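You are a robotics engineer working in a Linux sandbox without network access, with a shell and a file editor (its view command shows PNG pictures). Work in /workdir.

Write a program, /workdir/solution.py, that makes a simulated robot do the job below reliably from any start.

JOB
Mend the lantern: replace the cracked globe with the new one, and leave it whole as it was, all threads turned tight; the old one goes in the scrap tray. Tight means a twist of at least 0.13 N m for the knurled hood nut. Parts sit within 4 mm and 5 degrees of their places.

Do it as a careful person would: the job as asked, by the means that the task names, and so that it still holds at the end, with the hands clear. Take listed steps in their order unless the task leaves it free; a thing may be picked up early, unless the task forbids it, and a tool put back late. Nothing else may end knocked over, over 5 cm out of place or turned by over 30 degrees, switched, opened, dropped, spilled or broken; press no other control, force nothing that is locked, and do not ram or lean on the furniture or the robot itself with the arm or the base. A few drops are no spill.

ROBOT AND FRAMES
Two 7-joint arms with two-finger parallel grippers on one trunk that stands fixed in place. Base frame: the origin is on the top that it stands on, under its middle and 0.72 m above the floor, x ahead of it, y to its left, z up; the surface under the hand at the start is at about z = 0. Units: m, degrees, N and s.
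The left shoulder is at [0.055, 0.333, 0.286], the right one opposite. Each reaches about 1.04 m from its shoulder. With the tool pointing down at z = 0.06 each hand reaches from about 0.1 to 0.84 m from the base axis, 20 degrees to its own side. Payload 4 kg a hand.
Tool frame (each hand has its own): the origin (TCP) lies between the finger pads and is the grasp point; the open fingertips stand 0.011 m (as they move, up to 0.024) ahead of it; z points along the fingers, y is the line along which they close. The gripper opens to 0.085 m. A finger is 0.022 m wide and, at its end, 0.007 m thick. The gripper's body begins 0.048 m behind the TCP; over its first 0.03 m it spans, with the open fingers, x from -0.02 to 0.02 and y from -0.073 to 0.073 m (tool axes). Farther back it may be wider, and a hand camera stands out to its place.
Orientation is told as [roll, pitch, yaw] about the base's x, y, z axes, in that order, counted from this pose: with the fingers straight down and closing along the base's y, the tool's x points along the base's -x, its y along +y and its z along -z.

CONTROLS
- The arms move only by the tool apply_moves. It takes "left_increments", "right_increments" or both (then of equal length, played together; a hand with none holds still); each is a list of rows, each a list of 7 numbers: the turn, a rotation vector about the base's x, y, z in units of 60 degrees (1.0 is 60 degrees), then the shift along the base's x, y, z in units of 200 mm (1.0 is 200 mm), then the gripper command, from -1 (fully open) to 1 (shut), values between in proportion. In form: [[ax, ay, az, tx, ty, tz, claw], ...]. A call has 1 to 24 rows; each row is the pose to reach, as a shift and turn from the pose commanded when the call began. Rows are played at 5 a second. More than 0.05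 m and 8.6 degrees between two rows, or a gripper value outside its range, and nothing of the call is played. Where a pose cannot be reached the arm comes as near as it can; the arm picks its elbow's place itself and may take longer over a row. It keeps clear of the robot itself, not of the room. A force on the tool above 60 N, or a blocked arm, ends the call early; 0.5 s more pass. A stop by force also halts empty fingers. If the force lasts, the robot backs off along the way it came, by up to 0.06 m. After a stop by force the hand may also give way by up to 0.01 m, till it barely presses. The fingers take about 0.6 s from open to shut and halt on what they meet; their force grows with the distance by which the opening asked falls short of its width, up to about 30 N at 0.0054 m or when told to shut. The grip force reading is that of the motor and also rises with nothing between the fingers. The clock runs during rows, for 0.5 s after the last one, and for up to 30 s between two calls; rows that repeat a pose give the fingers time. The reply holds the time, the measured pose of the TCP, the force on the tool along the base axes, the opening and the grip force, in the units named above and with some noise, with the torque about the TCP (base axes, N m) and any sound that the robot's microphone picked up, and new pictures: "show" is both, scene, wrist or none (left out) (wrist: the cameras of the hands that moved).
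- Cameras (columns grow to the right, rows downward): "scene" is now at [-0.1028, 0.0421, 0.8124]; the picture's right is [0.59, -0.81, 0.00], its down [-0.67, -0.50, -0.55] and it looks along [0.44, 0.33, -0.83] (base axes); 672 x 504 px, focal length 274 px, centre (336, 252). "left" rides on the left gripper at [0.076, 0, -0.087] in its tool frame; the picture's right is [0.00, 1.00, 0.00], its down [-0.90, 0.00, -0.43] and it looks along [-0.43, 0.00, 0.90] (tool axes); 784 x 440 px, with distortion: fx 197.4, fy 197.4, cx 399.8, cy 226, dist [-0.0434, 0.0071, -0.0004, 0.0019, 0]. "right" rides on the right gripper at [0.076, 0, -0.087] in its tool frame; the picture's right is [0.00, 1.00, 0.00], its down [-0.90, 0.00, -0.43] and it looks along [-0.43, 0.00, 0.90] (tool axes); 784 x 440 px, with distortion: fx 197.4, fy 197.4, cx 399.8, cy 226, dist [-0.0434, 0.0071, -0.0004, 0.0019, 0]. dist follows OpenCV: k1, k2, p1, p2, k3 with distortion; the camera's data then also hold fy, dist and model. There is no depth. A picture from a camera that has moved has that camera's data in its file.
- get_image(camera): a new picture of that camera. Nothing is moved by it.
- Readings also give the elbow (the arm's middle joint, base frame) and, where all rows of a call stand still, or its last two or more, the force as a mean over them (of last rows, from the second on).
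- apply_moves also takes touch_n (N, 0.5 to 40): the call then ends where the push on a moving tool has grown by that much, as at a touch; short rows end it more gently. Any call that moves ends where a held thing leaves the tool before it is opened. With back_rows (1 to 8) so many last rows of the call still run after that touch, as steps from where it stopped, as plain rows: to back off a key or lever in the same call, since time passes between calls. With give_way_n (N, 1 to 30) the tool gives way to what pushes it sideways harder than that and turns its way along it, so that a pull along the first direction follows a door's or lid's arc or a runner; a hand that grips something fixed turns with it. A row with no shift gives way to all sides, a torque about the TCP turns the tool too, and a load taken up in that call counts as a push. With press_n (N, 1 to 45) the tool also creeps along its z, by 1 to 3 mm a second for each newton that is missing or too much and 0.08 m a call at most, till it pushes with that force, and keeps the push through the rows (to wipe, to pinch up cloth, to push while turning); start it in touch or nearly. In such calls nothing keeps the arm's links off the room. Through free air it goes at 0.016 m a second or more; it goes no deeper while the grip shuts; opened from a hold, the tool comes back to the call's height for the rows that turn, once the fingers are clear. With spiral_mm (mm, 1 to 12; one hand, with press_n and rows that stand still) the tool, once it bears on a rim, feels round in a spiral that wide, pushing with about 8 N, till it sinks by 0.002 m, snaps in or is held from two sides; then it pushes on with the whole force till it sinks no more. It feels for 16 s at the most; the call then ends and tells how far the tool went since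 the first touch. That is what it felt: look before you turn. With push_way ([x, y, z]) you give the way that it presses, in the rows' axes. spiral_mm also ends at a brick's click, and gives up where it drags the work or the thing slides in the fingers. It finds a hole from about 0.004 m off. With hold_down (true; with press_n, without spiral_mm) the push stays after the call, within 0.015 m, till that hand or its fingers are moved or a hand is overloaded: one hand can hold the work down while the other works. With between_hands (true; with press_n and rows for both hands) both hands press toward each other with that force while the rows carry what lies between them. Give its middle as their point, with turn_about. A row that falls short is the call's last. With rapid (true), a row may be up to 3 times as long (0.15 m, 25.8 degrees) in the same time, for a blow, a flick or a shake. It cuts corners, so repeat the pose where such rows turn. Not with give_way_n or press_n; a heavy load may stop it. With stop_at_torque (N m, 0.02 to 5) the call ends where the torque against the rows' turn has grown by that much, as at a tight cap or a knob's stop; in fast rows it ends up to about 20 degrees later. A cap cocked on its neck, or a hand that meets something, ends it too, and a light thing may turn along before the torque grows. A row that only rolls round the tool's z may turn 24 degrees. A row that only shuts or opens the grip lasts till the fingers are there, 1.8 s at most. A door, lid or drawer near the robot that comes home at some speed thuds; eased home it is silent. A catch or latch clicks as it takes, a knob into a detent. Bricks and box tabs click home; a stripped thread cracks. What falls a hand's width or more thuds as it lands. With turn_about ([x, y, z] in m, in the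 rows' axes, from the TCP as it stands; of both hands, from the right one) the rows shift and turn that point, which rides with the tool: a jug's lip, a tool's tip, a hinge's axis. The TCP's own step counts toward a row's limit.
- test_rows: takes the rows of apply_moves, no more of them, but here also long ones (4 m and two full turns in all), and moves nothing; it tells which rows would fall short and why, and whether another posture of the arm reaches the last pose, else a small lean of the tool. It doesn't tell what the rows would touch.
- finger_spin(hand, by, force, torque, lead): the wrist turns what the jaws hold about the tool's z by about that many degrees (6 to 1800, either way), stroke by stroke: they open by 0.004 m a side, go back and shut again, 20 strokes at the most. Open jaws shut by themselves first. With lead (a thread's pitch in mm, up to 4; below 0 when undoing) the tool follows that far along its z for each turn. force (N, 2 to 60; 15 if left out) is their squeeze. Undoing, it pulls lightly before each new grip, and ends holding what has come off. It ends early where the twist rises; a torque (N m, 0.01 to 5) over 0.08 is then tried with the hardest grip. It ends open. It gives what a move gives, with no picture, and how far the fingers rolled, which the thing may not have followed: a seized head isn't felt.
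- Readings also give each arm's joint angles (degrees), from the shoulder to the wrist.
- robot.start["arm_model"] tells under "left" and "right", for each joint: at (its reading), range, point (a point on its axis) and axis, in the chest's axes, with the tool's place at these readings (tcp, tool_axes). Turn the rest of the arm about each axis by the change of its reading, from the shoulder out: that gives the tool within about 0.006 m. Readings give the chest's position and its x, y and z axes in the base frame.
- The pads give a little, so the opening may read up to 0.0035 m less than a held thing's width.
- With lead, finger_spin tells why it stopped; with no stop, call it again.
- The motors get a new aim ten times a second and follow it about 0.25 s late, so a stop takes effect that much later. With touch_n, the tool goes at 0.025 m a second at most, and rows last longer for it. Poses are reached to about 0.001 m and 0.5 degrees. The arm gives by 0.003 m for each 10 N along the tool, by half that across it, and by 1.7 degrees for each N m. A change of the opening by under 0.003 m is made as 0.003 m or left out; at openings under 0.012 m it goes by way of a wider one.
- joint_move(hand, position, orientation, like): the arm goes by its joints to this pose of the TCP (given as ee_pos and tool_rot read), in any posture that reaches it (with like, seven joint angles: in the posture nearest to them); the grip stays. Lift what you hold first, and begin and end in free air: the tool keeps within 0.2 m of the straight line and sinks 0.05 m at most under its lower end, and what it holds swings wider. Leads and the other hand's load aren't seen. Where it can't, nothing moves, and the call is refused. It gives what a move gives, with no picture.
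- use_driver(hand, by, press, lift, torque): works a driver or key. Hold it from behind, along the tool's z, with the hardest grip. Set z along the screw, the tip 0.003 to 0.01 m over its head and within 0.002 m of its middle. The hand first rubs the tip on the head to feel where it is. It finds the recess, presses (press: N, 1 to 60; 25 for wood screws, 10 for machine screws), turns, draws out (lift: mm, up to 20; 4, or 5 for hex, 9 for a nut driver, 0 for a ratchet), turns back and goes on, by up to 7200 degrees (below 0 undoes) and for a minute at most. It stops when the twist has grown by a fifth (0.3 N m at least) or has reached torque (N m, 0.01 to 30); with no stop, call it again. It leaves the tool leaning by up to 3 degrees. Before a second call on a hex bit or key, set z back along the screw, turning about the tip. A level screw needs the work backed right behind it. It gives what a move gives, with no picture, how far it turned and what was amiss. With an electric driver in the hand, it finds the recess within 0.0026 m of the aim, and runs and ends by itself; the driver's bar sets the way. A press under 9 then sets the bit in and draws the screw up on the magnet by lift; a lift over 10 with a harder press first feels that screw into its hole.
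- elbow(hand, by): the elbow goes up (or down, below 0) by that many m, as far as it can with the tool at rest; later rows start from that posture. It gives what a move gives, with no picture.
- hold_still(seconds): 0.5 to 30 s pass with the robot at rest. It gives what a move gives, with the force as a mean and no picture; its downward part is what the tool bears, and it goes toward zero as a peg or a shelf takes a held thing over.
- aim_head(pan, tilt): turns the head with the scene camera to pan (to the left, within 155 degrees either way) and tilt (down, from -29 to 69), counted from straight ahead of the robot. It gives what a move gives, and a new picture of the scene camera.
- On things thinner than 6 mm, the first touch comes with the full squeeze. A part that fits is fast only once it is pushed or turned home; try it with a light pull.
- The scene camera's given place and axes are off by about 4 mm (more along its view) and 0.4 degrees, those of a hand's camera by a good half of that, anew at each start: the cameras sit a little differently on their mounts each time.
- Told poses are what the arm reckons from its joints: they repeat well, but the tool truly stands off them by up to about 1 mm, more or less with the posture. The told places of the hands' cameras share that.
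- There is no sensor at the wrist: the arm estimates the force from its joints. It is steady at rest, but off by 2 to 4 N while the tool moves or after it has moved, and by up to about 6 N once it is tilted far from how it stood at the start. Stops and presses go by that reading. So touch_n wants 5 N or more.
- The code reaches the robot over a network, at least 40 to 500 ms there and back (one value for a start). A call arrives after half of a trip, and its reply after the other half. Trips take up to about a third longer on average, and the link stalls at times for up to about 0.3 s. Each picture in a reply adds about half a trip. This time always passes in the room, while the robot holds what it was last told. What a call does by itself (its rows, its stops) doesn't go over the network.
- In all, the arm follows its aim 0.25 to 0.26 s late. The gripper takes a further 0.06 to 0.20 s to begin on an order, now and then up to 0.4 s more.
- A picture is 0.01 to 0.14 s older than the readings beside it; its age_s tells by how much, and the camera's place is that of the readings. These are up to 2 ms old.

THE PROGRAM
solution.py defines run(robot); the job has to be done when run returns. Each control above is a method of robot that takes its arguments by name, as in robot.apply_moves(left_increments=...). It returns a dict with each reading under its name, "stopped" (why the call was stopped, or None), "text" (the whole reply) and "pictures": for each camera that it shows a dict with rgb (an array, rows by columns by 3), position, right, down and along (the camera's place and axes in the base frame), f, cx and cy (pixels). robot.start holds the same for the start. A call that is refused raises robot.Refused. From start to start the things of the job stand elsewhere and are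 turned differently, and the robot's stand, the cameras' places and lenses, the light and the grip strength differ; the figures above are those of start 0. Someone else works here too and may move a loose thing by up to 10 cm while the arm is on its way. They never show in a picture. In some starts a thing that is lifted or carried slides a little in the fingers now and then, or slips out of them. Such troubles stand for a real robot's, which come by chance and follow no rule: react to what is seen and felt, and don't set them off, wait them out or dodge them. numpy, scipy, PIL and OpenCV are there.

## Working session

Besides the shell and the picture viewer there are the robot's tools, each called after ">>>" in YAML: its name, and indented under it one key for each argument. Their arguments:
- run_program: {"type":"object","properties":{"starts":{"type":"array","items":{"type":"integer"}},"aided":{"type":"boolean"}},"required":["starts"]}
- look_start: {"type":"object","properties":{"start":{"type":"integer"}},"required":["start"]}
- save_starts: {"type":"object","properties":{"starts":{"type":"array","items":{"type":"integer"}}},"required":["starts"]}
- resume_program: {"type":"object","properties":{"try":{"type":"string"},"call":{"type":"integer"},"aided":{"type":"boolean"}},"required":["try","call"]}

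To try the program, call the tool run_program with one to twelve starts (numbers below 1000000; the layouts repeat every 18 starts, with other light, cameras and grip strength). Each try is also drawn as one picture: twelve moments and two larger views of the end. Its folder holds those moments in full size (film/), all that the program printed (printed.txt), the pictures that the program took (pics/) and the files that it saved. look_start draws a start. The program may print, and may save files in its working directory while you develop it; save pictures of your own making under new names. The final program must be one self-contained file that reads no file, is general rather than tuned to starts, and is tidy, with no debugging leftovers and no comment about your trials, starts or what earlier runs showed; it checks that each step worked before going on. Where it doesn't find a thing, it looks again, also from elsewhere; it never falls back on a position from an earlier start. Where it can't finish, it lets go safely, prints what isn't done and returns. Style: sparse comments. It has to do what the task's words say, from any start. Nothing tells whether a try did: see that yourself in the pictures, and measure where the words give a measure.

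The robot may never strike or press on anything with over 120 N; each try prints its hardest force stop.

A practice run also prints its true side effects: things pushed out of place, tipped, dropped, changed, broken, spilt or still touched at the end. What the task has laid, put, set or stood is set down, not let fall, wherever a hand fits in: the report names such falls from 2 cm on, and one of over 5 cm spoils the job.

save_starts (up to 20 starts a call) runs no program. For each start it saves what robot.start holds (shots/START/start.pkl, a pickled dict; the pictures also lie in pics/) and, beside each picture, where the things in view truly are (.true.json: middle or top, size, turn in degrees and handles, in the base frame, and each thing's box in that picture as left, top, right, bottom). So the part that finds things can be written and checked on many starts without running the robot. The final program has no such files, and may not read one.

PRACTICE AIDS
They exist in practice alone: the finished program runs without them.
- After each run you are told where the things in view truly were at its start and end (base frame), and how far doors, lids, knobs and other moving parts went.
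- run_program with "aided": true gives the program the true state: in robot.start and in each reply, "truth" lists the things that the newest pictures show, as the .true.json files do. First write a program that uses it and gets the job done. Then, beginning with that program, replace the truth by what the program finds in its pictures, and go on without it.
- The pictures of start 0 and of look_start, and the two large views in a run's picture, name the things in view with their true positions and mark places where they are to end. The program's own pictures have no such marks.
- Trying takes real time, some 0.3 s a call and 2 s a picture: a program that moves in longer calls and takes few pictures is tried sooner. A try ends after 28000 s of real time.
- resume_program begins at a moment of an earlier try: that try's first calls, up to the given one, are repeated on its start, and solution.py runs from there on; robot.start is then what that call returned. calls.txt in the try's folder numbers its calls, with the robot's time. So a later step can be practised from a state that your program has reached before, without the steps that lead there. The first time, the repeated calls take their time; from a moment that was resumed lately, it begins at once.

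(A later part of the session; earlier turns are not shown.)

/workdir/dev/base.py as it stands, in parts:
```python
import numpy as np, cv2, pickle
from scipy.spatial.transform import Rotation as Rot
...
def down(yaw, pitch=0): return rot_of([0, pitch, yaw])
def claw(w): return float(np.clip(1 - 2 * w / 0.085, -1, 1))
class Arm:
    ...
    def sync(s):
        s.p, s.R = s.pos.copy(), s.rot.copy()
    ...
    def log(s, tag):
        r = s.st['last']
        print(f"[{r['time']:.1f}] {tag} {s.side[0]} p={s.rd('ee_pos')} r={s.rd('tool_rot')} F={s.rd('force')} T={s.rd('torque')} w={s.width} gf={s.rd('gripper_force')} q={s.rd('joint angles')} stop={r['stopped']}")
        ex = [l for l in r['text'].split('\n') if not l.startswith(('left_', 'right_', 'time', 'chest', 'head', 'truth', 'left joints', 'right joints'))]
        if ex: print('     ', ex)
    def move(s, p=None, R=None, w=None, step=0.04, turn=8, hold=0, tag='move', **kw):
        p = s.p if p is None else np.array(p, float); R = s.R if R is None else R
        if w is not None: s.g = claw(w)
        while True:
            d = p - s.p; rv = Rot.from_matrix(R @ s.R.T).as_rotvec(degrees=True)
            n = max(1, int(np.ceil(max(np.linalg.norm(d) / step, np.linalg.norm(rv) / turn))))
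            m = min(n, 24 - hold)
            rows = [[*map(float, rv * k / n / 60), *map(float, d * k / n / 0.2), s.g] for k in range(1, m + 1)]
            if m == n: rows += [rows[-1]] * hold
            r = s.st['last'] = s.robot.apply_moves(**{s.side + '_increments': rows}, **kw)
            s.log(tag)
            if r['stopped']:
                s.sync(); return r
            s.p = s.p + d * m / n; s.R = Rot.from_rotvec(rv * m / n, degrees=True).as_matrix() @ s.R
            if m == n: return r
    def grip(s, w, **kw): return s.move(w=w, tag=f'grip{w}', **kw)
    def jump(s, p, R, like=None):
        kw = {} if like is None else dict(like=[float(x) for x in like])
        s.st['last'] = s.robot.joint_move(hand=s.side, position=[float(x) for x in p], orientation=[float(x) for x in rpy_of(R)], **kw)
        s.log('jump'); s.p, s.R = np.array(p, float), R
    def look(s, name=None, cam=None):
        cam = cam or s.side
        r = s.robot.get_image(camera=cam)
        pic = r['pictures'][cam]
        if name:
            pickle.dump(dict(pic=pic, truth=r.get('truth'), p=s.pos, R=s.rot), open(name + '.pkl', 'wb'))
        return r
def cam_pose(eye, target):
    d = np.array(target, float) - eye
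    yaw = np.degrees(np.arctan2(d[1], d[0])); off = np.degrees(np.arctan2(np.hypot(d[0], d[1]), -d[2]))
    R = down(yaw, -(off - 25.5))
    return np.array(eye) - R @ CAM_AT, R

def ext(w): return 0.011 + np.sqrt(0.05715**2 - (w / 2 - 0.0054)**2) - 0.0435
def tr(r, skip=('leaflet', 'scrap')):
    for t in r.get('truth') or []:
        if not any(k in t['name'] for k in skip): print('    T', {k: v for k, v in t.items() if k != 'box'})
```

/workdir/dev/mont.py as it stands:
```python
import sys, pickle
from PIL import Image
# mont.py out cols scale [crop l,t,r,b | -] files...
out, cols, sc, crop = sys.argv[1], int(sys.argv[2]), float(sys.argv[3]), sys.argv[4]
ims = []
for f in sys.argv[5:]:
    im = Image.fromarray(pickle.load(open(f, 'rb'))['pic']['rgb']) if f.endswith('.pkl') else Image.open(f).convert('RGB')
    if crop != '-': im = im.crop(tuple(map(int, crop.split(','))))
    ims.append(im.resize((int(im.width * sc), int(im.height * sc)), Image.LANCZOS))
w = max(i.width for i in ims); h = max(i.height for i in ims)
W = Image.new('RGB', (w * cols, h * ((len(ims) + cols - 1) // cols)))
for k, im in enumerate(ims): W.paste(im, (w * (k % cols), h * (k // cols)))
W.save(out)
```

>>> run_program:
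  starts: [0]
  aided: true

```text
start 0: the program ran to its end; ended at 249 s after 22 calls; force stops 0; side effects: none; picture: runs/003_start0/film.png
truly, at the start (base frame, m): globe middle [0.153, 0.187, 0.039], turned 76.0 degrees; globe guard middle [0.255, 0.283, 0.132], turned -135.0 degrees; lantern hood middle [0.255, 0.283, 0.195], turned -135.0 degrees; knurled hood nut middle [0.255, 0.283, 0.221], turned -135.0 degrees; cracked globe middle [0.255, 0.283, 0.129], turned -135.0 degrees; scrap top [0.453, 0.509, 0.004], turned -135.0 degrees; lantern leaflet middle [0.37, 0.014, 0.133], turned -133.0 degrees
truly, at the end (base frame, m): globe middle [0.153, 0.187, 0.039], turned 76.0 degrees; globe guard middle [0.255, 0.283, 0.132], turned -135.0 degrees; lantern hood middle [0.255, 0.283, 0.195], turned -135.0 degrees; knurled hood nut middle [0.254, 0.283, 0.227], turned -156.0 degrees; cracked globe middle [0.255, 0.283, 0.129], turned -135.0 degrees; scrap top [0.453, 0.509, 0.004], turned -135.0 degrees; storm lantern middle [0.256, 0.285, 0.11], turned -135.0 degrees; lantern leaflet middle [0.37, 0.014, 0.133], turned -133.0 degrees; scrap tray middle [0.453, 0.509, 0.015], turned -135.0 degrees
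83, 0.129], 'size': [0.081, 0.081, 0.078], 'yaw': -135.0, 'tilt': 0, 'foot_top_z': [0.09, 0.168]}
    T {'name': 'storm lantern', 'centre': [0.256, 0.285, 0.11], 'size': [0.133, 0.128, 0.221], 'yaw': -135.0, 'tilt': 0, 'foot_top_z': [0.0, 0.221]}
[177.3] spin l p=[0.2547, 0.2825, 0.2433] r=[-1.1, -0.3, -89.3] F=[0.1, 0.8, -0.3] T=[-0.22, -0.13, -0.28] w=0.036 gf=0.0 q=[-59.4, -18.4, -52.4, 126.6, -16.0, 66.9, -75.5] stop=None
      ['fingers rolled: -720.0', 'strokes: 6']
    T {'name': 'globe', 'centre': [0.153, 0.187, 0.039], 'size': [0.081, 0.081, 0.078], 'yaw': 76.0, 'tilt': 0, 'foot_top_z': [0.0, 0.078]}
    T {'name': 'globe guard', 'centre': [0.254, 0.283, 0.132], 'size': [0.094, 0.094, 0.083], 'yaw': -135.0, 'tilt': 0, 'foot_top_z': [0.09, 0.173]}
    T {'name': 'lantern hood', 'centre': [0.254, 0.283, 0.195], 'size': [0.128, 0.128, 0.036], 'yaw': -135.0, 'tilt': 0, 'foot_top_z': [0.177, 0.213]}
    T {'name': 'knurled hood nut', 'centre': [0.254, 0.283, 0.225], 'size': [0.024, 0.024, 0.016], 'yaw': -138.0, 'tilt': 0, 'foot_top_z': [0.217, 0.233]}
    T {'name': 'cracked globe', 'centre': [0.255, 0.283, 0.129], 'size': [0.081, 0.081, 0.078], 'yaw': -135.0, 'tilt': 0, 'foot_top_z': [0.09, 0.168]}
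    T {'name': 'storm lantern', 'centre': [0.256, 0.285, 0.11], 'size': [0.133, 0.128, 0.221], 'yaw': -135.0, 'tilt': 0, 'foot_top_z': [0.0, 0.221]}
[248.8] spin l p=[0.2548, 0.2824, 0.2446] r=[-1.4, -0.6, -88.7] F=[-0.3, -0.2, -0.5] T=[-0.01, -0.22, -0.07] w=0.0364 gf=0.1 q=[-60.3, -18.5, -52.6, 126.3, -16.3, 67.6, -75.3] stop=None
      ['fingers rolled: -720.0', 'strokes: 6']
    T {'name': 'globe', 'centre': [0.153, 0.187, 0.039], 'size': [0.081, 0.081, 0.078], 'yaw': 76.0, 'tilt': 0, 'foot_top_z': [0.0, 0.078]}
    T {'name': 'globe guard', 'centre': [0.255, 0.283, 0.132], 'size': [0.094, 0.094, 0.083], 'yaw': -135.0, 'tilt': 0, 'foot_top_z': [0.09, 0.173]}
    T {'name': 'lantern hood', 'centre': [0.255, 0.283, 0.195], 'size': [0.128, 0.128, 0.036], 'yaw': -135.0, 'tilt': 0, 'foot_top_z': [0.177, 0.213]}
    T {'name': 'knurled hood nut', 'centre': [0.254, 0.283, 0.227], 'size': [0.024, 0.024, 0.016], 'yaw': -156.0, 'tilt': 0, 'foot_top_z': [0.219, 0.235]}
    T {'name': 'cracked globe', 'centre': [0.255, 0.283, 0.129], 'size': [0.081, 0.081, 0.078], 'yaw': -135.0, 'tilt': 0, 'foot_top_z': [0.09, 0.168]}
    T {'name': 'storm lantern', 'centre': [0.256, 0.285, 0.11], 'size': [0.133, 0.128, 0.221], 'yaw': -135.0, 'tilt': 0, 'foot_top_z': [0.0, 0.221]}
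```

```bash
cd /workdir; grep -v "^    T" runs/003_start0/printed.txt | cut -c1-260; grep "nut" runs/003_start0/printed.txt;  tail -7 runs/003_start0/calls.txt; R=runs/003_start0; python3 dev/mont.py pics/a.png 3 2 270,150,530,350 $R/nut0.pkl $R/nut1.pkl $R/nut4.pkl
```

```text
[3.1] move l p=[0.3113, 0.4527, 0.2999] r=[-0.1, -0.2, -90.0] F=[-0.4, 0.4, 0.5] T=[-0.15, 0.02, -0.1] w=0.0853 gf=0.1 q=[-50.6, -2.1, -23.0, 109.9, -1.0, 72.2, -62.1] stop=None
[5.9] move l p=[0.311, 0.4521, 0.0402] r=[0.0, -0.1, -89.7] F=[-0.7, -1.1, 0.9] T=[-0.01, -0.15, -0.14] w=0.0853 gf=0.1 q=[-35.2, 29.6, -11.6, 136.7, 21.8, 15.3, -86.3] stop=None
[9.9] move l p=[0.3115, 0.4528, 0.0106] r=[0.0, -0.1, -89.7] F=[1.6, 0.0, 1.6] T=[-0.13, -0.03, -0.19] w=0.0853 gf=0.3 q=[-30.8, 34.9, -5.9, 137.7, 23.6, 8.2, -87.6] stop=stopped in row 16 (left hand): the force on the tool changed by as much as was asked; the
      ["stopped in row 16 (left hand): the force on the tool changed by as much as was asked; the commanded pose now lies on the row's line, as far along as the tool got"]
ext 0.085 0.010970823548674583
[10.9] move l p=[0.3117, 0.4527, 0.0407] r=[0.0, 0.0, -89.8] F=[0.2, -1.2, -0.4] T=[-0.01, -0.2, -0.18] w=0.0853 gf=0.1 q=[-34.9, 29.5, -11.2, 136.7, 21.2, 15.3, -85.6] stop=None
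[12.9] move l p=[0.312, 0.4528, 0.0406] r=[0.0, -0.1, -89.8] F=[-0.1, -0.8, -0.6] T=[-0.08, -0.27, -0.18] w=0.0504 gf=0.2 q=[-35.0, 29.6, -11.3, 136.6, 21.1, 15.3, -85.5] stop=None
[16.0] move l p=[0.3121, 0.4525, 0.0209] r=[0.0, -0.1, -89.8] F=[-1.8, -0.1, 0.1] T=[-0.22, -0.6, -0.22] w=0.0504 gf=0.1 q=[-32.0, 33.1, -7.5, 137.3, 22.3, 10.7, -86.6] stop=stopped in row 12 (left hand): the force on the tool changed by as much as was asked; 
      ["stopped in row 12 (left hand): the force on the tool changed by as much as was asked; the commanded pose now lies on the row's line, as far along as the tool got"]
ext 0.05 0.02118391286037187
[17.0] move l p=[0.3109, 0.453, 0.0399] r=[0.0, 0.0, -89.7] F=[-0.5, -1.1, -0.4] T=[-0.02, -0.24, -0.23] w=0.0504 gf=0.0 q=[-34.7, 29.5, -10.8, 136.8, 20.7, 15.1, -85.1] stop=None
[19.0] move l p=[0.3104, 0.4526, 0.0399] r=[0.0, -0.1, -89.7] F=[0.2, -1.3, -0.2] T=[0.01, -0.16, -0.22] w=0.0245 gf=0.0 q=[-34.8, 29.5, -10.9, 136.8, 20.7, 15.0, -85.0] stop=None
[21.9] move l p=[0.3114, 0.4529, 0.024] r=[0.0, -0.1, -89.7] F=[-0.9, 0.1, 0.7] T=[-0.17, -0.28, -0.17] w=0.0245 gf=0.1 q=[-32.3, 32.5, -7.8, 137.3, 21.6, 11.3, -85.8] stop=stopped in row 11 (left hand): the force on the tool changed by as much as was asked; t
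      ["stopped in row 11 (left hand): the force on the tool changed by as much as was asked; the commanded pose now lies on the row's line, as far along as the tool got"]
ext 0.024 0.02426761841049878
[22.9] move l p=[0.3107, 0.4527, 0.0404] r=[0.0, 0.0, -89.7] F=[-1.4, -1.1, -0.6] T=[-0.02, -0.31, -0.07] w=0.0245 gf=0.1 q=[-34.5, 29.5, -10.6, 136.8, 20.2, 15.0, -84.6] stop=None
[25.1] move l p=[0.3116, 0.4524, 0.3002] r=[0.2, 0.0, -89.8] F=[0.5, 0.0, -0.8] T=[-0.18, 0.08, -0.32] w=0.0245 gf=0.1 q=[-47.9, -2.4, -20.5, 110.1, -0.9, 72.0, -62.5] stop=None
[27.7] move l p=[0.2555, 0.2832, 0.2997] r=[0.0, -0.1, -89.8] F=[-0.4, 0.7, -0.4] T=[-0.07, -0.2, -0.09] w=0.0403 gf=0.1 q=[-42.1, -18.7, -37.3, 118.7, -11.6, 76.7, -81.2] stop=None
[29.3] move l p=[0.2557, 0.2832, 0.2397] r=[-0.1, -0.1, -89.8] F=[-0.8, -0.5, 0.6] T=[0.05, -0.14, -0.09] w=0.0403 gf=0.0 q=[-44.5, -14.5, -44.1, 127.8, -11.3, 63.2, -83.7] stop=None
[31.2] grip0.0 l p=[0.2544, 0.2831, 0.2392] r=[-0.1, -0.1, -89.8] F=[-2.5, -0.7, -0.1] T=[0.13, 0.03, -0.07] w=0.0241 gf=29.6 q=[-44.5, -14.6, -43.9, 127.9, -11.4, 63.3, -83.6] stop=None
[104.7] spin l p=[0.255, 0.2823, 0.2414] r=[-0.7, -0.1, -89.9] F=[0.7, 0.1, -0.1] T=[-0.16, 0.19, -0.28] w=0.036 gf=0.1 q=[-58.2, -18.4, -51.9, 127.1, -15.7, 66.1, -75.5] stop=None
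      ['fingers rolled: -720.0', 'strokes: 6']
[177.3] spin l p=[0.2547, 0.2825, 0.2433] r=[-1.1, -0.3, -89.3] F=[0.1, 0.8, -0.3] T=[-0.22, -0.13, -0.28] w=0.036 gf=0.0 q=[-59.4, -18.4, -52.4, 126.6, -16.0, 66.9, -75.5] stop=None
      ['fingers rolled: -720.0', 'strokes: 6']
[248.8] spin l p=[0.2548, 0.2824, 0.2446] r=[-1.4, -0.6, -88.7] F=[-0.3, -0.2, -0.5] T=[-0.01, -0.22, -0.07] w=0.0364 gf=0.1 q=[-60.3, -18.5, -52.6, 126.3, -16.3, 67.6, -75.3] stop=None
      ['fingers rolled: -720.0', 'strokes: 6']
    T {'name': 'knurled hood nut', 'centre': [0.255, 0.283, 0.223], 'size': [0.024, 0.024, 0.016], 'yaw': -136.0, 'tilt': 0, 'foot_top_z': [0.215, 0.231]}
    T {'name': 'knurled hood nut', 'centre': [0.254, 0.283, 0.225], 'size': [0.024, 0.024, 0.016], 'yaw': -138.0, 'tilt': 0, 'foot_top_z': [0.217, 0.233]}
    T {'name': 'knurled hood nut', 'centre': [0.254, 0.283, 0.227], 'size': [0.024, 0.024, 0.016], 'yaw': -156.0, 'tilt': 0, 'foot_top_z': [0.219, 0.235]}
16 31.5 s get_image
17 104.7 s finger_spin
18 105.0 s get_image
19 177.3 s finger_spin
20 177.6 s get_image
21 248.8 s finger_spin
22 249.0 s get_image
```

View /workdir/pics/a.png

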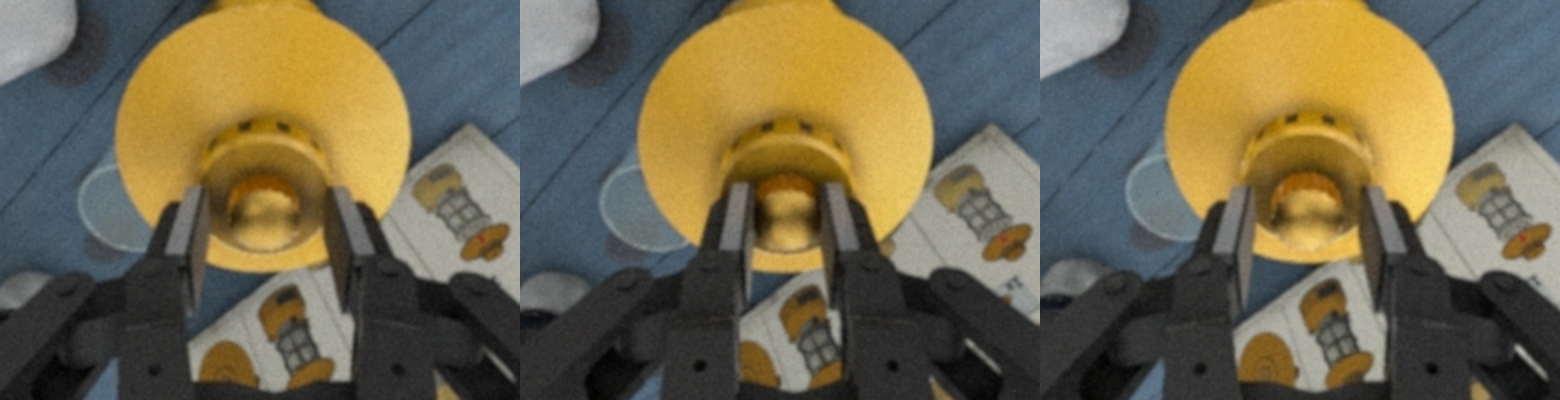

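```bash
cd /workdir
python3 - <<'EOF'
s=open('dev/base.py').read()
s=s.replace("import numpy as np, cv2, pickle","import numpy as np, cv2, pickle, time\nT0=time.time()")
s=s.replace("""[{r['time']:.1f}]""","""[{r['time']:.0f}/{time.time()-T0:.0f}]""").replace("stop={r['stopped']}","")
s=s.replace("print('    T', {k: v for k, v in t.items() if k != 'box'})","print('    T', *[v for k, v in t.items() if k != 'box'])")
open('dev/base.py','w').write(s)
EOF
cat > dev/e3.py <<'EOF'
def run(robot):
    st = dict(last=robot.hold_still(seconds=0.5))
    L = Arm(robot, 'left', st)
    C = np.array([0.255, 0.283]); ex = np.array([-.7071, -.7071]); ey = np.array([.7071, -.7071])
    loc = lambda a, b: C + a * ex + b * ey
    st['last'] = r = robot.finger_spin(hand='left', by=-1080, force=25, lead=-1.0); L.log('spin'); L.sync()
    tr(L.look('nut'))
    L.grip(0.0)
    L.move([*C, 0.27], step=0.005); tr(L.look('nutup'))
    P = loc(-0.15, -0.11)
    L.move([*P, 0.27]); L.move([*P, 0.04]); L.move([*P, 0.02], touch_n=6, step=0.002); L.grip(0.05)
    L.move([*P, 0.1]); tr(L.look('nutdown')); L.move([*P, 0.3]); L.move([*C, 0.28], w=0.085); L.look('hood0')
    L.move([*C, 0.222], w=0.07, step=0.02); L.look('hood1'); L.grip(0.0); 
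    st['last'] = robot.hold_still(seconds=1); L.log('still')
    L.move([*C, 0.29], step=0.01); tr(L.look('hood2'))
    st['last'] = robot.hold_still(seconds=1); L.log('still')
    P = loc(-0.33, 0.16)
    L.move([*P, 0.29]); L.move([*P, 0.06]); L.move([*P, 0.03], touch_n=6, step=0.002); L.grip(0.085)
    L.move([*P, 0.12]); tr(L.look('hooddown')); L.move([*P, 0.3]); L.move([*C, 0.3]); tr(L.look('baf0'))
    L.move([*C, 0.24]); L.look('baf1')
    L.move([*C, 0.3]); L.move([*loc(-0.09, 0), 0.28], down(-135))
    p, R = cam_pose([*loc(-0.17, 0), 0.25], [*C, 0.14])
    L.move(p, R); L.look('baf2')
    L.move([*loc(-0.09, 0), 0.28], down(-135)); L.move([*C, 0.3], down(-90))
EOF
cat dev/base.py dev/e3.py > solution.py
```

```text
(no output)
```

>>> resume_program:
  try: "003_start0"
  call: 22
  aided: true

```text
start 0: the program ran to its end; ended at 309 s after 39 calls; force stops 1, the hardest at 68 N; side effects: sl baffle is still touched; picture: runs/004_start0/film.png
truly, at the start (base frame, m): globe middle [0.153, 0.187, 0.039], turned 76.0 degrees; globe guard middle [0.255, 0.283, 0.132], turned -135.0 degrees; lantern hood middle [0.255, 0.283, 0.195], turned -135.0 degrees; knurled hood nut middle [0.255, 0.283, 0.221], turned -135.0 degrees; cracked globe middle [0.255, 0.283, 0.129], turned -135.0 degrees; scrap top [0.453, 0.509, 0.004], turned -135.0 degrees; lantern leaflet middle [0.37, 0.014, 0.133], turned -133.0 degrees
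truly, at the end (base frame, m): globe middle [0.153, 0.187, 0.039], turned 76.0 degrees; globe guard middle [0.231, 0.272, 0.138], turned -71.0 degrees; heat baffle middle [0.238, 0.278, 0.209], turned -59.0 degrees; lantern hood middle [0.382, 0.276, 0.018], turned -133.0 degrees; knurled hood nut middle [0.283, 0.466, 0.008], turned 4.0 degrees; cracked globe middle [0.232, 0.274, 0.137], turned -90.0 degrees; storm lantern middle [0.245, 0.283, 0.114], turned -130.0 degrees; lantern leaflet middle [0.37, 0.014, 0.133], turned -133.0 degrees; scrap tray middle [0.453, 0.509, 0.015], turned -135.0 degrees
heat baffle [0.171, 0.22, 0.195] [0.09, 0.086, 0.036] -77.0 30 [0.15, 0.24]
    T lantern hood [0.382, 0.276, 0.018] [0.128, 0.128, 0.036] -133.0 0 [0.0, 0.036]
    T knurled hood nut [0.283, 0.466, 0.008] [0.024, 0.024, 0.016] 4.0 0 [0.0, 0.017]
    T cracked globe [0.196, 0.238, 0.141] [0.081, 0.081, 0.078] -91.0 30 [0.078, 0.203]
    T storm lantern [0.205, 0.247, 0.126] [0.133, 0.128, 0.221] -134.0 30 [-0.007, 0.26]
[301/565] move l p=[0.2163, 0.2749, 0.1398] r=[1.2, -0.5, 70.6] F=[7.5, 4.7, 18.6] T=[-0.18, -1.19, 0.17] w=0.0864 gf=3.0 q=[-103.6, -60.6, -54.4, 144.9, -44.3, 83.1, -175.2] 
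      ['left hand out of reach, approached as far as the arm can: row 1 (row 1: joint 4, 7 at its end (1 is at the shoulder); short by 0.029 m and 0.0 degrees)']
[303/570] move l p=[0.211, 0.2715, 0.1917] r=[3.0, 0.0, 70.3] F=[1.5, 0.3, -2.3] T=[0.22, -0.07, -0.22] w=0.0853 gf=0.7 q=[-104.6, -63.2, -43.6, 137.4, -35.3, 95.7, -173.4] 
[305/573] move l p=[0.2227, 0.283, 0.1881] r=[3.2, -0.5, 98.4] F=[1.7, 2.2, -2.2] T=[-0.19, -0.11, -0.06] w=0.0853 gf=0.5 q=[-125.7, -76.0, -34.0, 137.1, -32.3, 111.0, -175.6] 
      ["left hand out of reach, approached as far as the arm can: row 4 (row 4: the arm would meet the robot's body; short by 0.002 m and 3.0 degrees)"]
[306/576] move l p=[0.2224, 0.2819, 0.1759] r=[13.8, 8.8, 99.5] F=[3.8, 2.2, 2.1] T=[-0.2, -0.18, 0.12] w=0.0853 gf=0.7 q=[-135.5, -74.2, -48.9, 134.5, -33.4, 112.6, -171.8] 
      ['the left upper arm leant on something, up to 6 N', 'stops so far: 1, the hardest at 68 N', 'stopped in row 4 (left hand): the force on the tool passed its limit at 68 N (the readings are from after the stop); the commanded pose is now the measured one']
[308/580] move l p=[0.2296, 0.2867, 0.1812] r=[14.7, 6.6, 110.4] F=[1.8, 0.2, -7.2] T=[0.12, 0.3, -0.08] w=0.085 gf=0.1 q=[-140.8, -77.9, -44.8, 133.3, -31.5, 117.6, -175.4] 
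      ["left hand out of reach, approached as far as the arm can: row 2 (row 2: the arm would meet the robot's body; short by 0.005 m and 4.0 degrees)", 'the left upper arm leant on something, up to 5 N', 'stops so far: 1, the hardest at 68 N']
[309/582] move l p=[0.2296, 0.2866, 0.1813] r=[14.6, 6.9, 110.5] F=[2.5, 0.4, -6.9] T=[0.08, 0.42, -0.1] w=0.085 gf=0.1 q=[-140.9, -77.6, -44.9, 133.4, -31.5, 117.5, -175.3] 
      ['left hand out of reach, approached as far as the arm can: row 1 (row 1: joint 6, 7 at its end (1 is at the shoulder); short by 0.015 m and 7.0 degrees)', 'stops so far: 1, the hardest at 68 N']
```

```bash
cd /workdir; grep -v "T globe\|T cracked" runs/004_start0/printed.txt | cut -c1-260 | head -60
```

```text
[260/500] spin l p=[0.2555, 0.2829, 0.2505] r=[1.3, 0.8, 71.5] F=[-1.2, -1.1, -2.0] T=[0.09, -0.29, -0.32] w=0.0227 gf=29.4 q=[-110.6, -59.0, -43.7, 125.4, -35.9, 102.7, -175.7] 
      ['fingers rolled: -160.0', 'strokes: 2', 'stopped: it has come off its thread and is still held']
    T lantern hood [0.255, 0.283, 0.195] [0.128, 0.128, 0.036] -135.0 0 [0.177, 0.213]
    T knurled hood nut [0.255, 0.282, 0.233] [0.024, 0.024, 0.016] 4.0 3 [0.224, 0.242]
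    T storm lantern [0.256, 0.285, 0.11] [0.133, 0.128, 0.221] -135.0 0 [0.0, 0.221]
[261/504] grip0.0 l p=[0.2555, 0.2829, 0.2504] r=[1.3, 0.8, 71.5] F=[-1.3, -0.8, -1.8] T=[0.06, -0.3, -0.32] w=0.0227 gf=30.2 q=[-110.6, -59.0, -43.7, 125.5, -35.9, 102.7, -175.7] 
[263/506] move l p=[0.255, 0.2824, 0.27] r=[1.3, 0.8, 71.5] F=[-0.7, -1.0, -0.1] T=[-0.11, -0.33, -0.27] w=0.0227 gf=30.1 q=[-110.9, -58.5, -41.5, 122.6, -34.3, 105.6, -175.5] 
    T lantern hood [0.255, 0.283, 0.195] [0.128, 0.128, 0.036] -135.0 0 [0.177, 0.213]
    T knurled hood nut [0.254, 0.282, 0.252] [0.024, 0.024, 0.016] 4.0 3 [0.243, 0.261]
    T storm lantern [0.256, 0.285, 0.11] [0.133, 0.128, 0.221] -135.0 0 [0.0, 0.221]
[265/510] move l p=[0.2833, 0.4672, 0.2697] r=[1.3, 0.8, 71.5] F=[-0.1, -2.1, -2.0] T=[0.18, -0.16, -0.06] w=0.0227 gf=29.7 q=[-147.0, -46.2, -60.4, 114.9, -37.4, 92.0, -156.6] 
[268/513] move l p=[0.2828, 0.4666, 0.0392] r=[1.3, 0.8, 71.6] F=[0.8, -1.5, -1.1] T=[0.12, 0.09, -0.3] w=0.0227 gf=29.9 q=[-163.0, -63.6, -92.9, 137.5, -71.8, 68.7, -135.5] 
[270/517] move l p=[0.2834, 0.4667, 0.0261] r=[1.3, 0.8, 71.5] F=[-1.0, -1.0, -0.7] T=[-0.01, -0.32, -0.07] w=0.0227 gf=29.2 q=[-163.9, -65.4, -95.0, 137.8, -74.7, 68.4, -134.1] 
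      ["stopped in row 10 (left hand): the force on the tool changed by as much as was asked; the commanded pose now lies on the row's line, as far along as the tool got"]
[272/518] grip0.05 l p=[0.2835, 0.4667, 0.026] r=[1.3, 0.8, 71.5] F=[-0.6, -0.9, -1.1] T=[0.0, -0.31, -0.07] w=0.0504 gf=0.0 q=[-163.9, -65.4, -95.0, 137.8, -74.7, 68.4, -134.1] 
[273/519] move l p=[0.2829, 0.4669, 0.1] r=[1.2, 0.7, 71.6] F=[0.7, -0.7, -0.1] T=[0.15, -0.09, -0.01] w=0.0504 gf=0.0 q=[-158.0, -56.9, -82.8, 134.0, -59.3, 72.2, -142.5] 
    T lantern hood [0.255, 0.283, 0.195] [0.128, 0.128, 0.036] -135.0 0 [0.177, 0.213]
    T knurled hood nut [0.283, 0.466, 0.008] [0.024, 0.024, 0.016] 4.0 0 [0.0, 0.017]
    T storm lantern [0.256, 0.285, 0.11] [0.133, 0.128, 0.221] -135.0 0 [0.0, 0.221]
[275/521] move l p=[0.2825, 0.4663, 0.2999] r=[1.4, 0.7, 71.5] F=[-1.0, -0.1, -2.0] T=[0.02, -0.09, -0.17] w=0.0504 gf=0.1 q=[-145.5, -44.3, -57.8, 110.7, -34.9, 95.6, -158.5] 
[277/523] move l p=[0.2547, 0.2831, 0.2796] r=[1.4, 0.5, 71.5] F=[-0.3, 0.3, -0.1] T=[-0.17, -0.08, 0.01] w=0.0853 gf=0.1 q=[-116.3, -62.2, -37.1, 121.2, -33.3, 111.4, -168.2] 
[279/525] move l p=[0.2547, 0.2833, 0.2217] r=[1.4, 0.9, 71.6] F=[0.1, 0.5, -0.2] T=[-0.17, -0.13, -0.17] w=0.0706 gf=0.0 q=[-117.7, -66.7, -41.7, 129.7, -37.8, 106.5, -165.5] 
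[281/528] grip0.0 l p=[0.2546, 0.2832, 0.2222] r=[1.3, 0.8, 71.5] F=[0.4, 0.0, 0.3] T=[-0.09, -0.09, -0.19] w=0.0518 gf=29.6 q=[-117.7, -66.6, -41.5, 129.6, -37.7, 106.5, -165.5] 
[283/532] still l p=[0.2546, 0.2831, 0.2222] r=[1.3, 0.8, 71.5] F=[0.5, -0.2, 0.4] T=[-0.07, -0.08, -0.19] w=0.0518 gf=29.6 q=[-117.7, -66.6, -41.5, 129.6, -37.8, 106.5, -165.5] 
[285/535] move l p=[0.2551, 0.2828, 0.2901] r=[1.4, 0.8, 71.5] F=[-0.4, 0.4, -2.2] T=[-0.1, -0.31, -0.09] w=0.0518 gf=29.7 q=[-116.6, -61.3, -36.6, 119.5, -32.7, 112.6, -168.3] 
    T lantern hood [0.254, 0.283, 0.263] [0.128, 0.128, 0.036] -135.0 1 [0.244, 0.282]
    T knurled hood nut [0.283, 0.466, 0.008] [0.024, 0.024, 0.016] 4.0 0 [0.0, 0.017]
    T storm lantern [0.256, 0.285, 0.11] [0.133, 0.128, 0.221] -135.0 0 [0.0, 0.221]
[287/538] still l p=[0.2548, 0.2826, 0.2899] r=[1.4, 0.8, 71.5] F=[-0.5, 0.6, -2.1] T=[-0.13, -0.31, -0.08] w=0.0518 gf=29.5 q=[-116.5, -61.3, -36.6, 119.6, -32.7, 112.6, -168.4] 
[289/540] move l p=[0.3648, 0.321, 0.2898] r=[1.3, 0.8, 71.5] F=[-0.7, -1.3, -0.1] T=[0.21, -0.21, 0.18] w=0.0518 gf=30.0 q=[-130.5, -61.6, -51.8, 106.3, -47.1, 113.6, -175.3] 
      ['left hand out of reach, approached as far as the arm can: row 4 (row 4: the arm would meet the other arm; short by 0.031 m and 0.0 degrees)']
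[291/543] move l p=[0.3672, 0.3266, 0.0797] r=[3.3, 0.6, 70.6] F=[-1.9, 7.3, 48.6] T=[0.05, 0.97, -0.77] w=0.0526 gf=29.4 q=[-132.4, -80.6, -72.6, 125.6, -68.6, 98.3, -169.3] 
[292/545] move l p=[0.3681, 0.3296, 0.0748] r=[3.1, 0.1, 70.3] F=[-0.7, -0.5, -1.1] T=[-0.01, -0.17, -0.11] w=0.0518 gf=29.4 q=[-132.5, -81.0, -73.0, 126.1, -69.5, 97.6, -168.6] 
      ["stopped in row 2 (left hand): the force on the tool changed by as much as was asked; the commanded pose now lies on the row's line, as far along as the tool got"]
[294/547] grip0.085 l p=[0.3685, 0.3292, 0.0755] r=[3.1, 0.1, 70.2] F=[0.2, -1.4, 0.5] T=[0.08, -0.03, -0.18] w=0.0853 gf=0.0 q=[-132.5, -80.9, -72.9, 126.1, -69.4, 97.7, -168.6] 
[295/549] move l p=[0.47, 0.3626, 0.0961] r=[3.2, 0.1, 70.3] F=[-1.5, -0.9, -0.3] T=[0.22, -0.41, -0.17] w=0.0853 gf=0.1 q=[-146.0, -91.9, -62.0, 106.1, -80.1, 117.3, -175.5] 
      ['left hand out of reach, approached as far as the arm can: row 4 (row 4: joint 6, 7 at its end (1 is at the shoulder); short by 0.033 m and 0.0 degrees)']
    T lantern hood [0.352, 0.298, 0.052] [0.128, 0.128, 0.036] -155.0 35 [-0.015, 0.118]
    T knurled hood nut [0.283, 0.466, 0.008] [0.024, 0.024, 0.016] 4.0 0 [0.0, 0.017]
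    T storm lantern [0.256, 0.284, 0.11] [0.133, 0.128, 0.221] -135.0 0 [0.0, 0.221]
[297/551] move l p=[0.4703, 0.3623, 0.1325] r=[3.0, 0.1, 70.2] F=[-0.7, 0.6, -0.6] T=[-0.1, -0.48, -0.21] w=0.0853 gf=0.1 q=[-146.0, -87.0, -60.8, 103.9, -75.7, 117.4, -175.3] 
      ['left hand out of reach, approached as far as the arm can: row 2 (row 2: the arm would meet the other arm; short by 0.036 m and 0.0 degrees)']
[300/560] move l p=[0.2153, 0.2741, 0.1403] r=[1.3, -0.5, 70.6] F=[7.4, 4.3, 18.8] T=[-0.27, -0.96, 0.09] w=0.0868 gf=3.1 q=[-103.4, -60.7, -54.1, 144.8, -44.0, 83.3, -175.4] 
      ['left hand out of reach, approached as far as the arm can: row 8 (row 8: joint 4, 7 at its end (1 is at the shoulder); short by 0.018 m and 0.0 degrees)']
    T heat baffle [0.171, 0.22, 0.195] [0.09, 0.086, 0.036] -77.0 30 [0.15, 0.24]
    T lantern hood [0.382, 0.276, 0.018] [0.128, 0.128, 0.036] -133.0 0 [0.0, 0.036]
    T knurled hood nut [0.283, 0.466, 0.008] [0.024, 0.024, 0.016] 4.0 0 [0.0, 0.017]
    T storm lantern [0.205, 0.247, 0.126] [0.133, 0.128, 0.221] -134.0 30 [-0.007, 0.26]
[301/565] move l p=[0.2163, 0.2749, 0.1398] r=[1.2, -0.5, 70.6] F=[7.5, 4.7, 18.6] T=[-0.18, -1.19, 0.17] w=0.0864 gf=3.0 q=[-103.6, -60.6, -54.4, 144.9, -44.3, 83.1, -175.2] 
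      ['left hand out of reach, approached as far as the arm can: row 1 (row 1: joint 4, 7 at its end (1 is at the shoulder); short by 0.029 m and 0.0 degrees)']
[303/570] move l p=[0.211, 0.2715, 0.1917] r=[3.0, 0.0, 70.3] F=[1.5, 0.3, -2.3] T=[0.22, -0.07, -0.22] w=0.0853 gf=0.7 q=[-104.6, -63.2, -43.6, 137.4, -35.3, 95.7, -173.4] 
[305/573] move l p=[0.2227, 0.283, 0.1881] r=[3.2, -0.5, 98.4] F=[1.7, 2.2, -2.2] T=[-0.19, -0.11, -0.06] w=0.0853 gf=0.5 q=[-125.7, -76.0, -34.0, 137.1, -32.3, 111.0, -175.6] 
      ["left hand out of reach, approached as far as the arm can: row 4 (row 4: the arm would meet the robot's body; short by 0.002 m and 3.0 degrees)"]
[306/576] move l p=[0.2224, 0.2819, 0.1759] r=[13.8, 8.8, 99.5] F=[3.8, 2.2, 2.1] T=[-0.2, -0.18, 0.12] w=0.0853 gf=0.7 q=[-135.5, -74.2, -48.9, 134.5, -33.4, 112.6, -171.8] 
      ['the left upper arm leant on something, up to 6 N', 'stops so far: 1, the hardest at 68 N', 'stopped in row 4 (left hand): the force on the tool passed its limit at 68 N (the readings are from after the stop); the commanded pose is now the measured one'
[308/580] move l p=[0.2296, 0.2867, 0.1812] r=[14.7, 6.6, 110.4] F=[1.8, 0.2, -7.2] T=[0.12, 0.3, -0.08] w=0.085 gf=0.1 q=[-140.8, -77.9, -44.8, 133.3, -31.5, 117.6, -175.4] 
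      ["left hand out of reach, approached as far as the arm can: row 2 (row 2: the arm would meet the robot's body; short by 0.005 m and 4.0 degrees)", 'the left upper arm leant on something, up to 5 N', 'stops so far: 1, the hardest at 68 N']
[309/582] move l p=[0.2296, 0.2866, 0.1813] r=[14.6, 6.9, 110.5] F=[2.5, 0.4, -6.9] T=[0.08, 0.42, -0.1] w=0.085 gf=0.1 q=[-140.9, -77.6, -44.9, 133.4, -31.5, 117.5, -175.3] 
      ['left hand out of reach, approached as far as the arm can: row 1 (row 1: joint 6, 7 at its end (1 is at the shoulder); short by 0.015 m and 7.0 degrees)', 'stops so far: 1, the hardest at 68 N']
```

View /workdir/runs/004_start0/film.png

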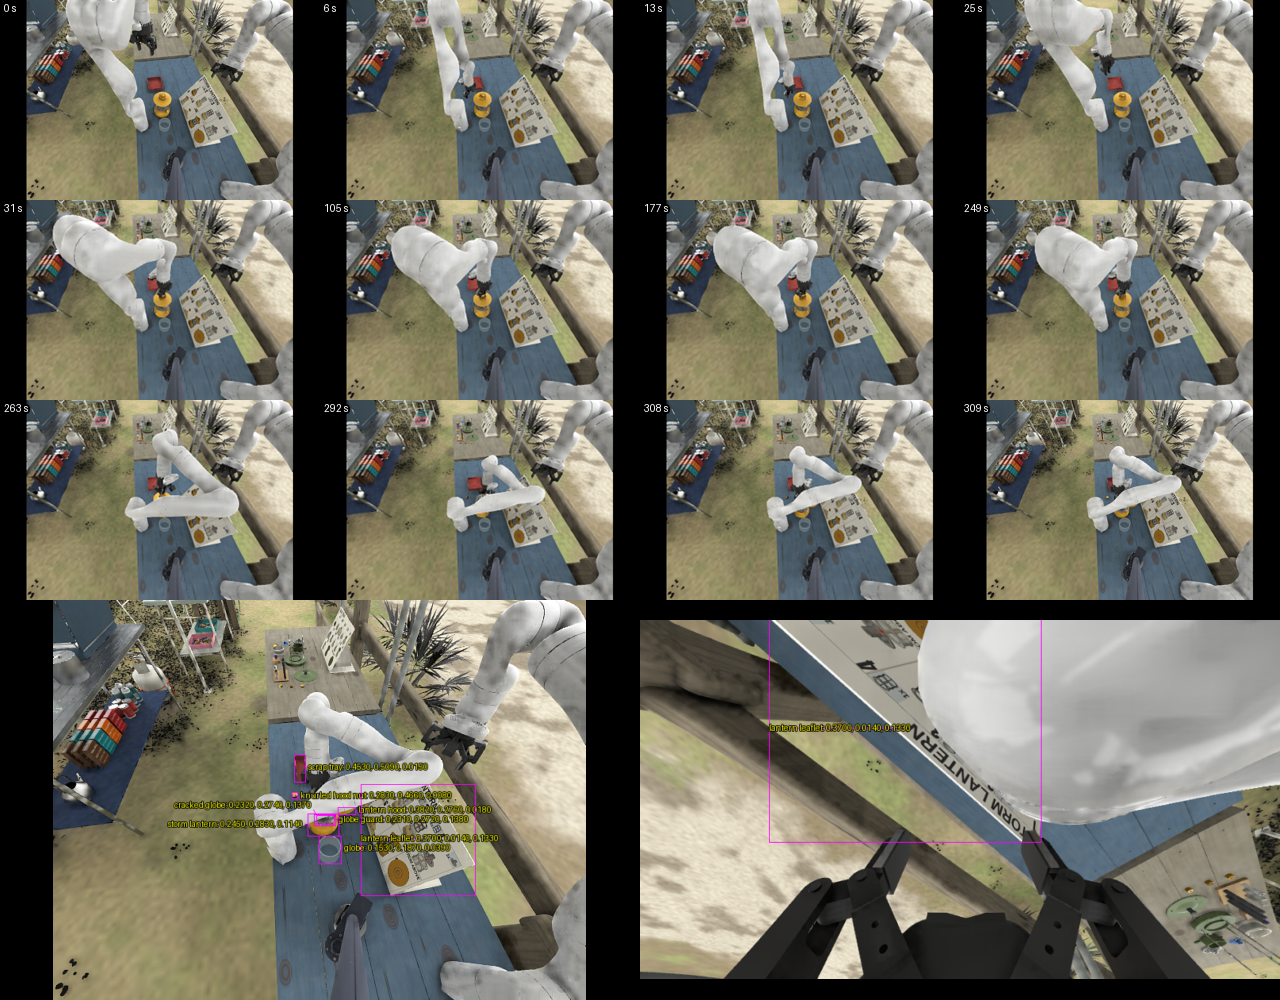

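```bash
cd /workdir
python3 - <<'EOF'
s=open('dev/base.py').read()
s=s.replace("""            if r['stopped']:
""","""            if 'out of reach' in r['text']: raise RuntimeError('short')
            if r['stopped']:
""")
s+='''
from scipy.optimize import least_squares
class Kin:
    def __init__(s, start, side):
        m = start['arm_model'][side]; c = np.array(start['chest position'])
        s.at, s.range = np.array(m['at']), np.array(m['range'])
        s.pt, s.ax = np.array(m['point']) + c, np.array(m['axis'])
        s.tcp, s.R = np.array(m['tcp']) + c, np.array(m['tool_axes']).T
        s.base = s.pt[0, :2]
    def fk(s, q):
        Rs = Rot.from_rotvec(s.ax * np.radians(q - s.at)[:, None]).as_matrix()
        R, t, pts = np.eye(3), np.zeros(3), []
        for Ri, p in zip(Rs, s.pt):
            pts.append(R @ p + t); t = t + R @ (p - Ri @ p); R = R @ Ri
        return R @ s.tcp + t, R @ s.R, np.array(pts)
    def az(s, p): return np.degrees(np.arctan2(p[1] - s.base[1], p[0] - s.base[0]))
    def ik(s, p, R):
        q0 = np.array([s.az(p - 0.31 * R[:, 2]) * s.ax[0, 2], 10, 0, 100, 0, 70, 0])
        def f(q):
            a, B, _ = s.fk(q)
            return np.r_[(a - p) * 1000, Rot.from_matrix(B @ R.T).as_rotvec(degrees=True) * 3, q[2] * 0.1]
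        return least_squares(f, q0).x
'''
open('dev/base.py','w').write(s)
EOF
cat > dev/e4.py <<'EOF'
def run(robot):
    st = dict(last=robot.start)
    L = Arm(robot, 'left', st); Rr = Arm(robot, 'right', st); K = Kin(robot.start, 'left'); KR = Kin(robot.start, 'right')
    T = {t['name']: t for t in robot.start['truth']}
    C = np.array(T['lantern hood']['centre'][:2]); ex = np.array([.7071, .7071]); ey = np.array([-.7071, .7071])
    loc = lambda a, b: C + a * ex + b * ey
    p = np.array([0.36, -0.40, 0.45]); R = down(KR.az(p) + 180); Rr.jump(p, R, KR.ik(p, R))
    Y = K.az(C) + 180
    p = np.array([*C, 0.36]); L.jump(p, down(Y), K.ik(p, down(Y)))
    r = robot.test_rows(left_increments=[[0, 0, 0, (0.113 - C[0]) / .2, (-0.085 - C[1]) / .2, 0, -1], [0, 0, 0, (0.113 - C[0]) / .2, (-0.085 - C[1]) / .2, -1.35, -1], [0, 0, 0, (0.0 - C[0]) / .2, (-0.0 - C[1]) / .2, -1.35, -1]]); print(r)
    for k, dy in enumerate((-90, 0, 90)):
        L.move([*C, 0.265], down(Y + dy), turn=8 if k == 0 else 20); L.look(f'cal{k}')
    L.move([*C, 0.265], down(Y - 100), w=0.04, turn=20)
    z = 0.2395
    L.move([*C, z], step=0.02)
    for k in range(9):
        a = 200; dz = a / 360 * 0.001; n = 9
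        rows = [[0, 0, 0, 0, 0, 0, 1]] + [[0, 0, a * i / n / 60, 0, 0, 0, 1] for i in range(1, n + 1)] + [[0, 0, a / 60, 0, 0, dz / .2, 1]]
        rows += [[0, 0, a / 60, 0, 0, dz / .2, claw(0.036)]] + [[0, 0, a * i / n / 60, 0, 0, dz / .2, claw(0.036)] for i in range(n - 1, -1, -1)]
        st['last'] = r = robot.apply_moves(left_increments=rows, show='wrist' if k % 2 == 0 else 'none'); L.log('stroke'); L.p[2] += dz
        if k % 2 == 0: tr(r, ('leaflet', 'scrap', 'globe'))
        if r['stopped']: return
    L.move(R=down(Y - 60), w=0.036, turn=20)
    st['last'] = r = robot.finger_spin(hand='left', by=-1080, force=25, lead=-1.0); L.log('spin'); L.sync(); print({k: v for k, v in r.items() if not k.startswith(('left_', 'right_', 'text'))})
    L.g = 1
    L.move([*C, 0.27], step=0.005); L.move(R=down(Y)); tr(L.look('nutup'))
    P = loc(-0.13, -0.09)
    L.move([*P, 0.27]); L.move([*P, 0.04]); L.move([*P, 0.02], touch_n=6, step=0.002); L.grip(0.05)
    L.move([*P, 0.1]); tr(L.look('nutdown')); L.move([*P, 0.3]); L.move([*C, 0.265], w=0.085); L.look('hood0')
    L.move([*C, 0.222], w=0.07, step=0.02); L.grip(0.0); L.look('hood1')
    L.move([*C, 0.29], step=0.01); tr(L.look('hood2'))
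    P = loc(0.15, -0.1) if C[0] > 0.35 else loc(-0.145, 0.03)
    L.move([*P, 0.29]); L.move([*P, 0.06]); L.move([*P, 0.03], touch_n=6, step=0.002); L.grip(0.085)
    L.move([*P, 0.12]); tr(L.look('hooddown')); L.move([*P, 0.3]); L.move([*C, 0.265]); tr(L.look('baf0'))
    L.move([*C, 0.235]); L.look('baf1')
    L.move([*C, 0.4])
    p, R = cam_pose([*(C + [-0.0, -0.16]), 0.19], [*C, 0.10]); print(p)
    Rr.jump([*(C + [0, -0.25]), 0.35], down(120), KR.ik(np.array([*(C + [0, -0.25]), 0.35]), down(120)))
    Rr.look('mast'); Rr.look('scene', 'scene')
EOF
cat dev/base.py dev/e4.py > solution.py
```

```text
(no output)
```

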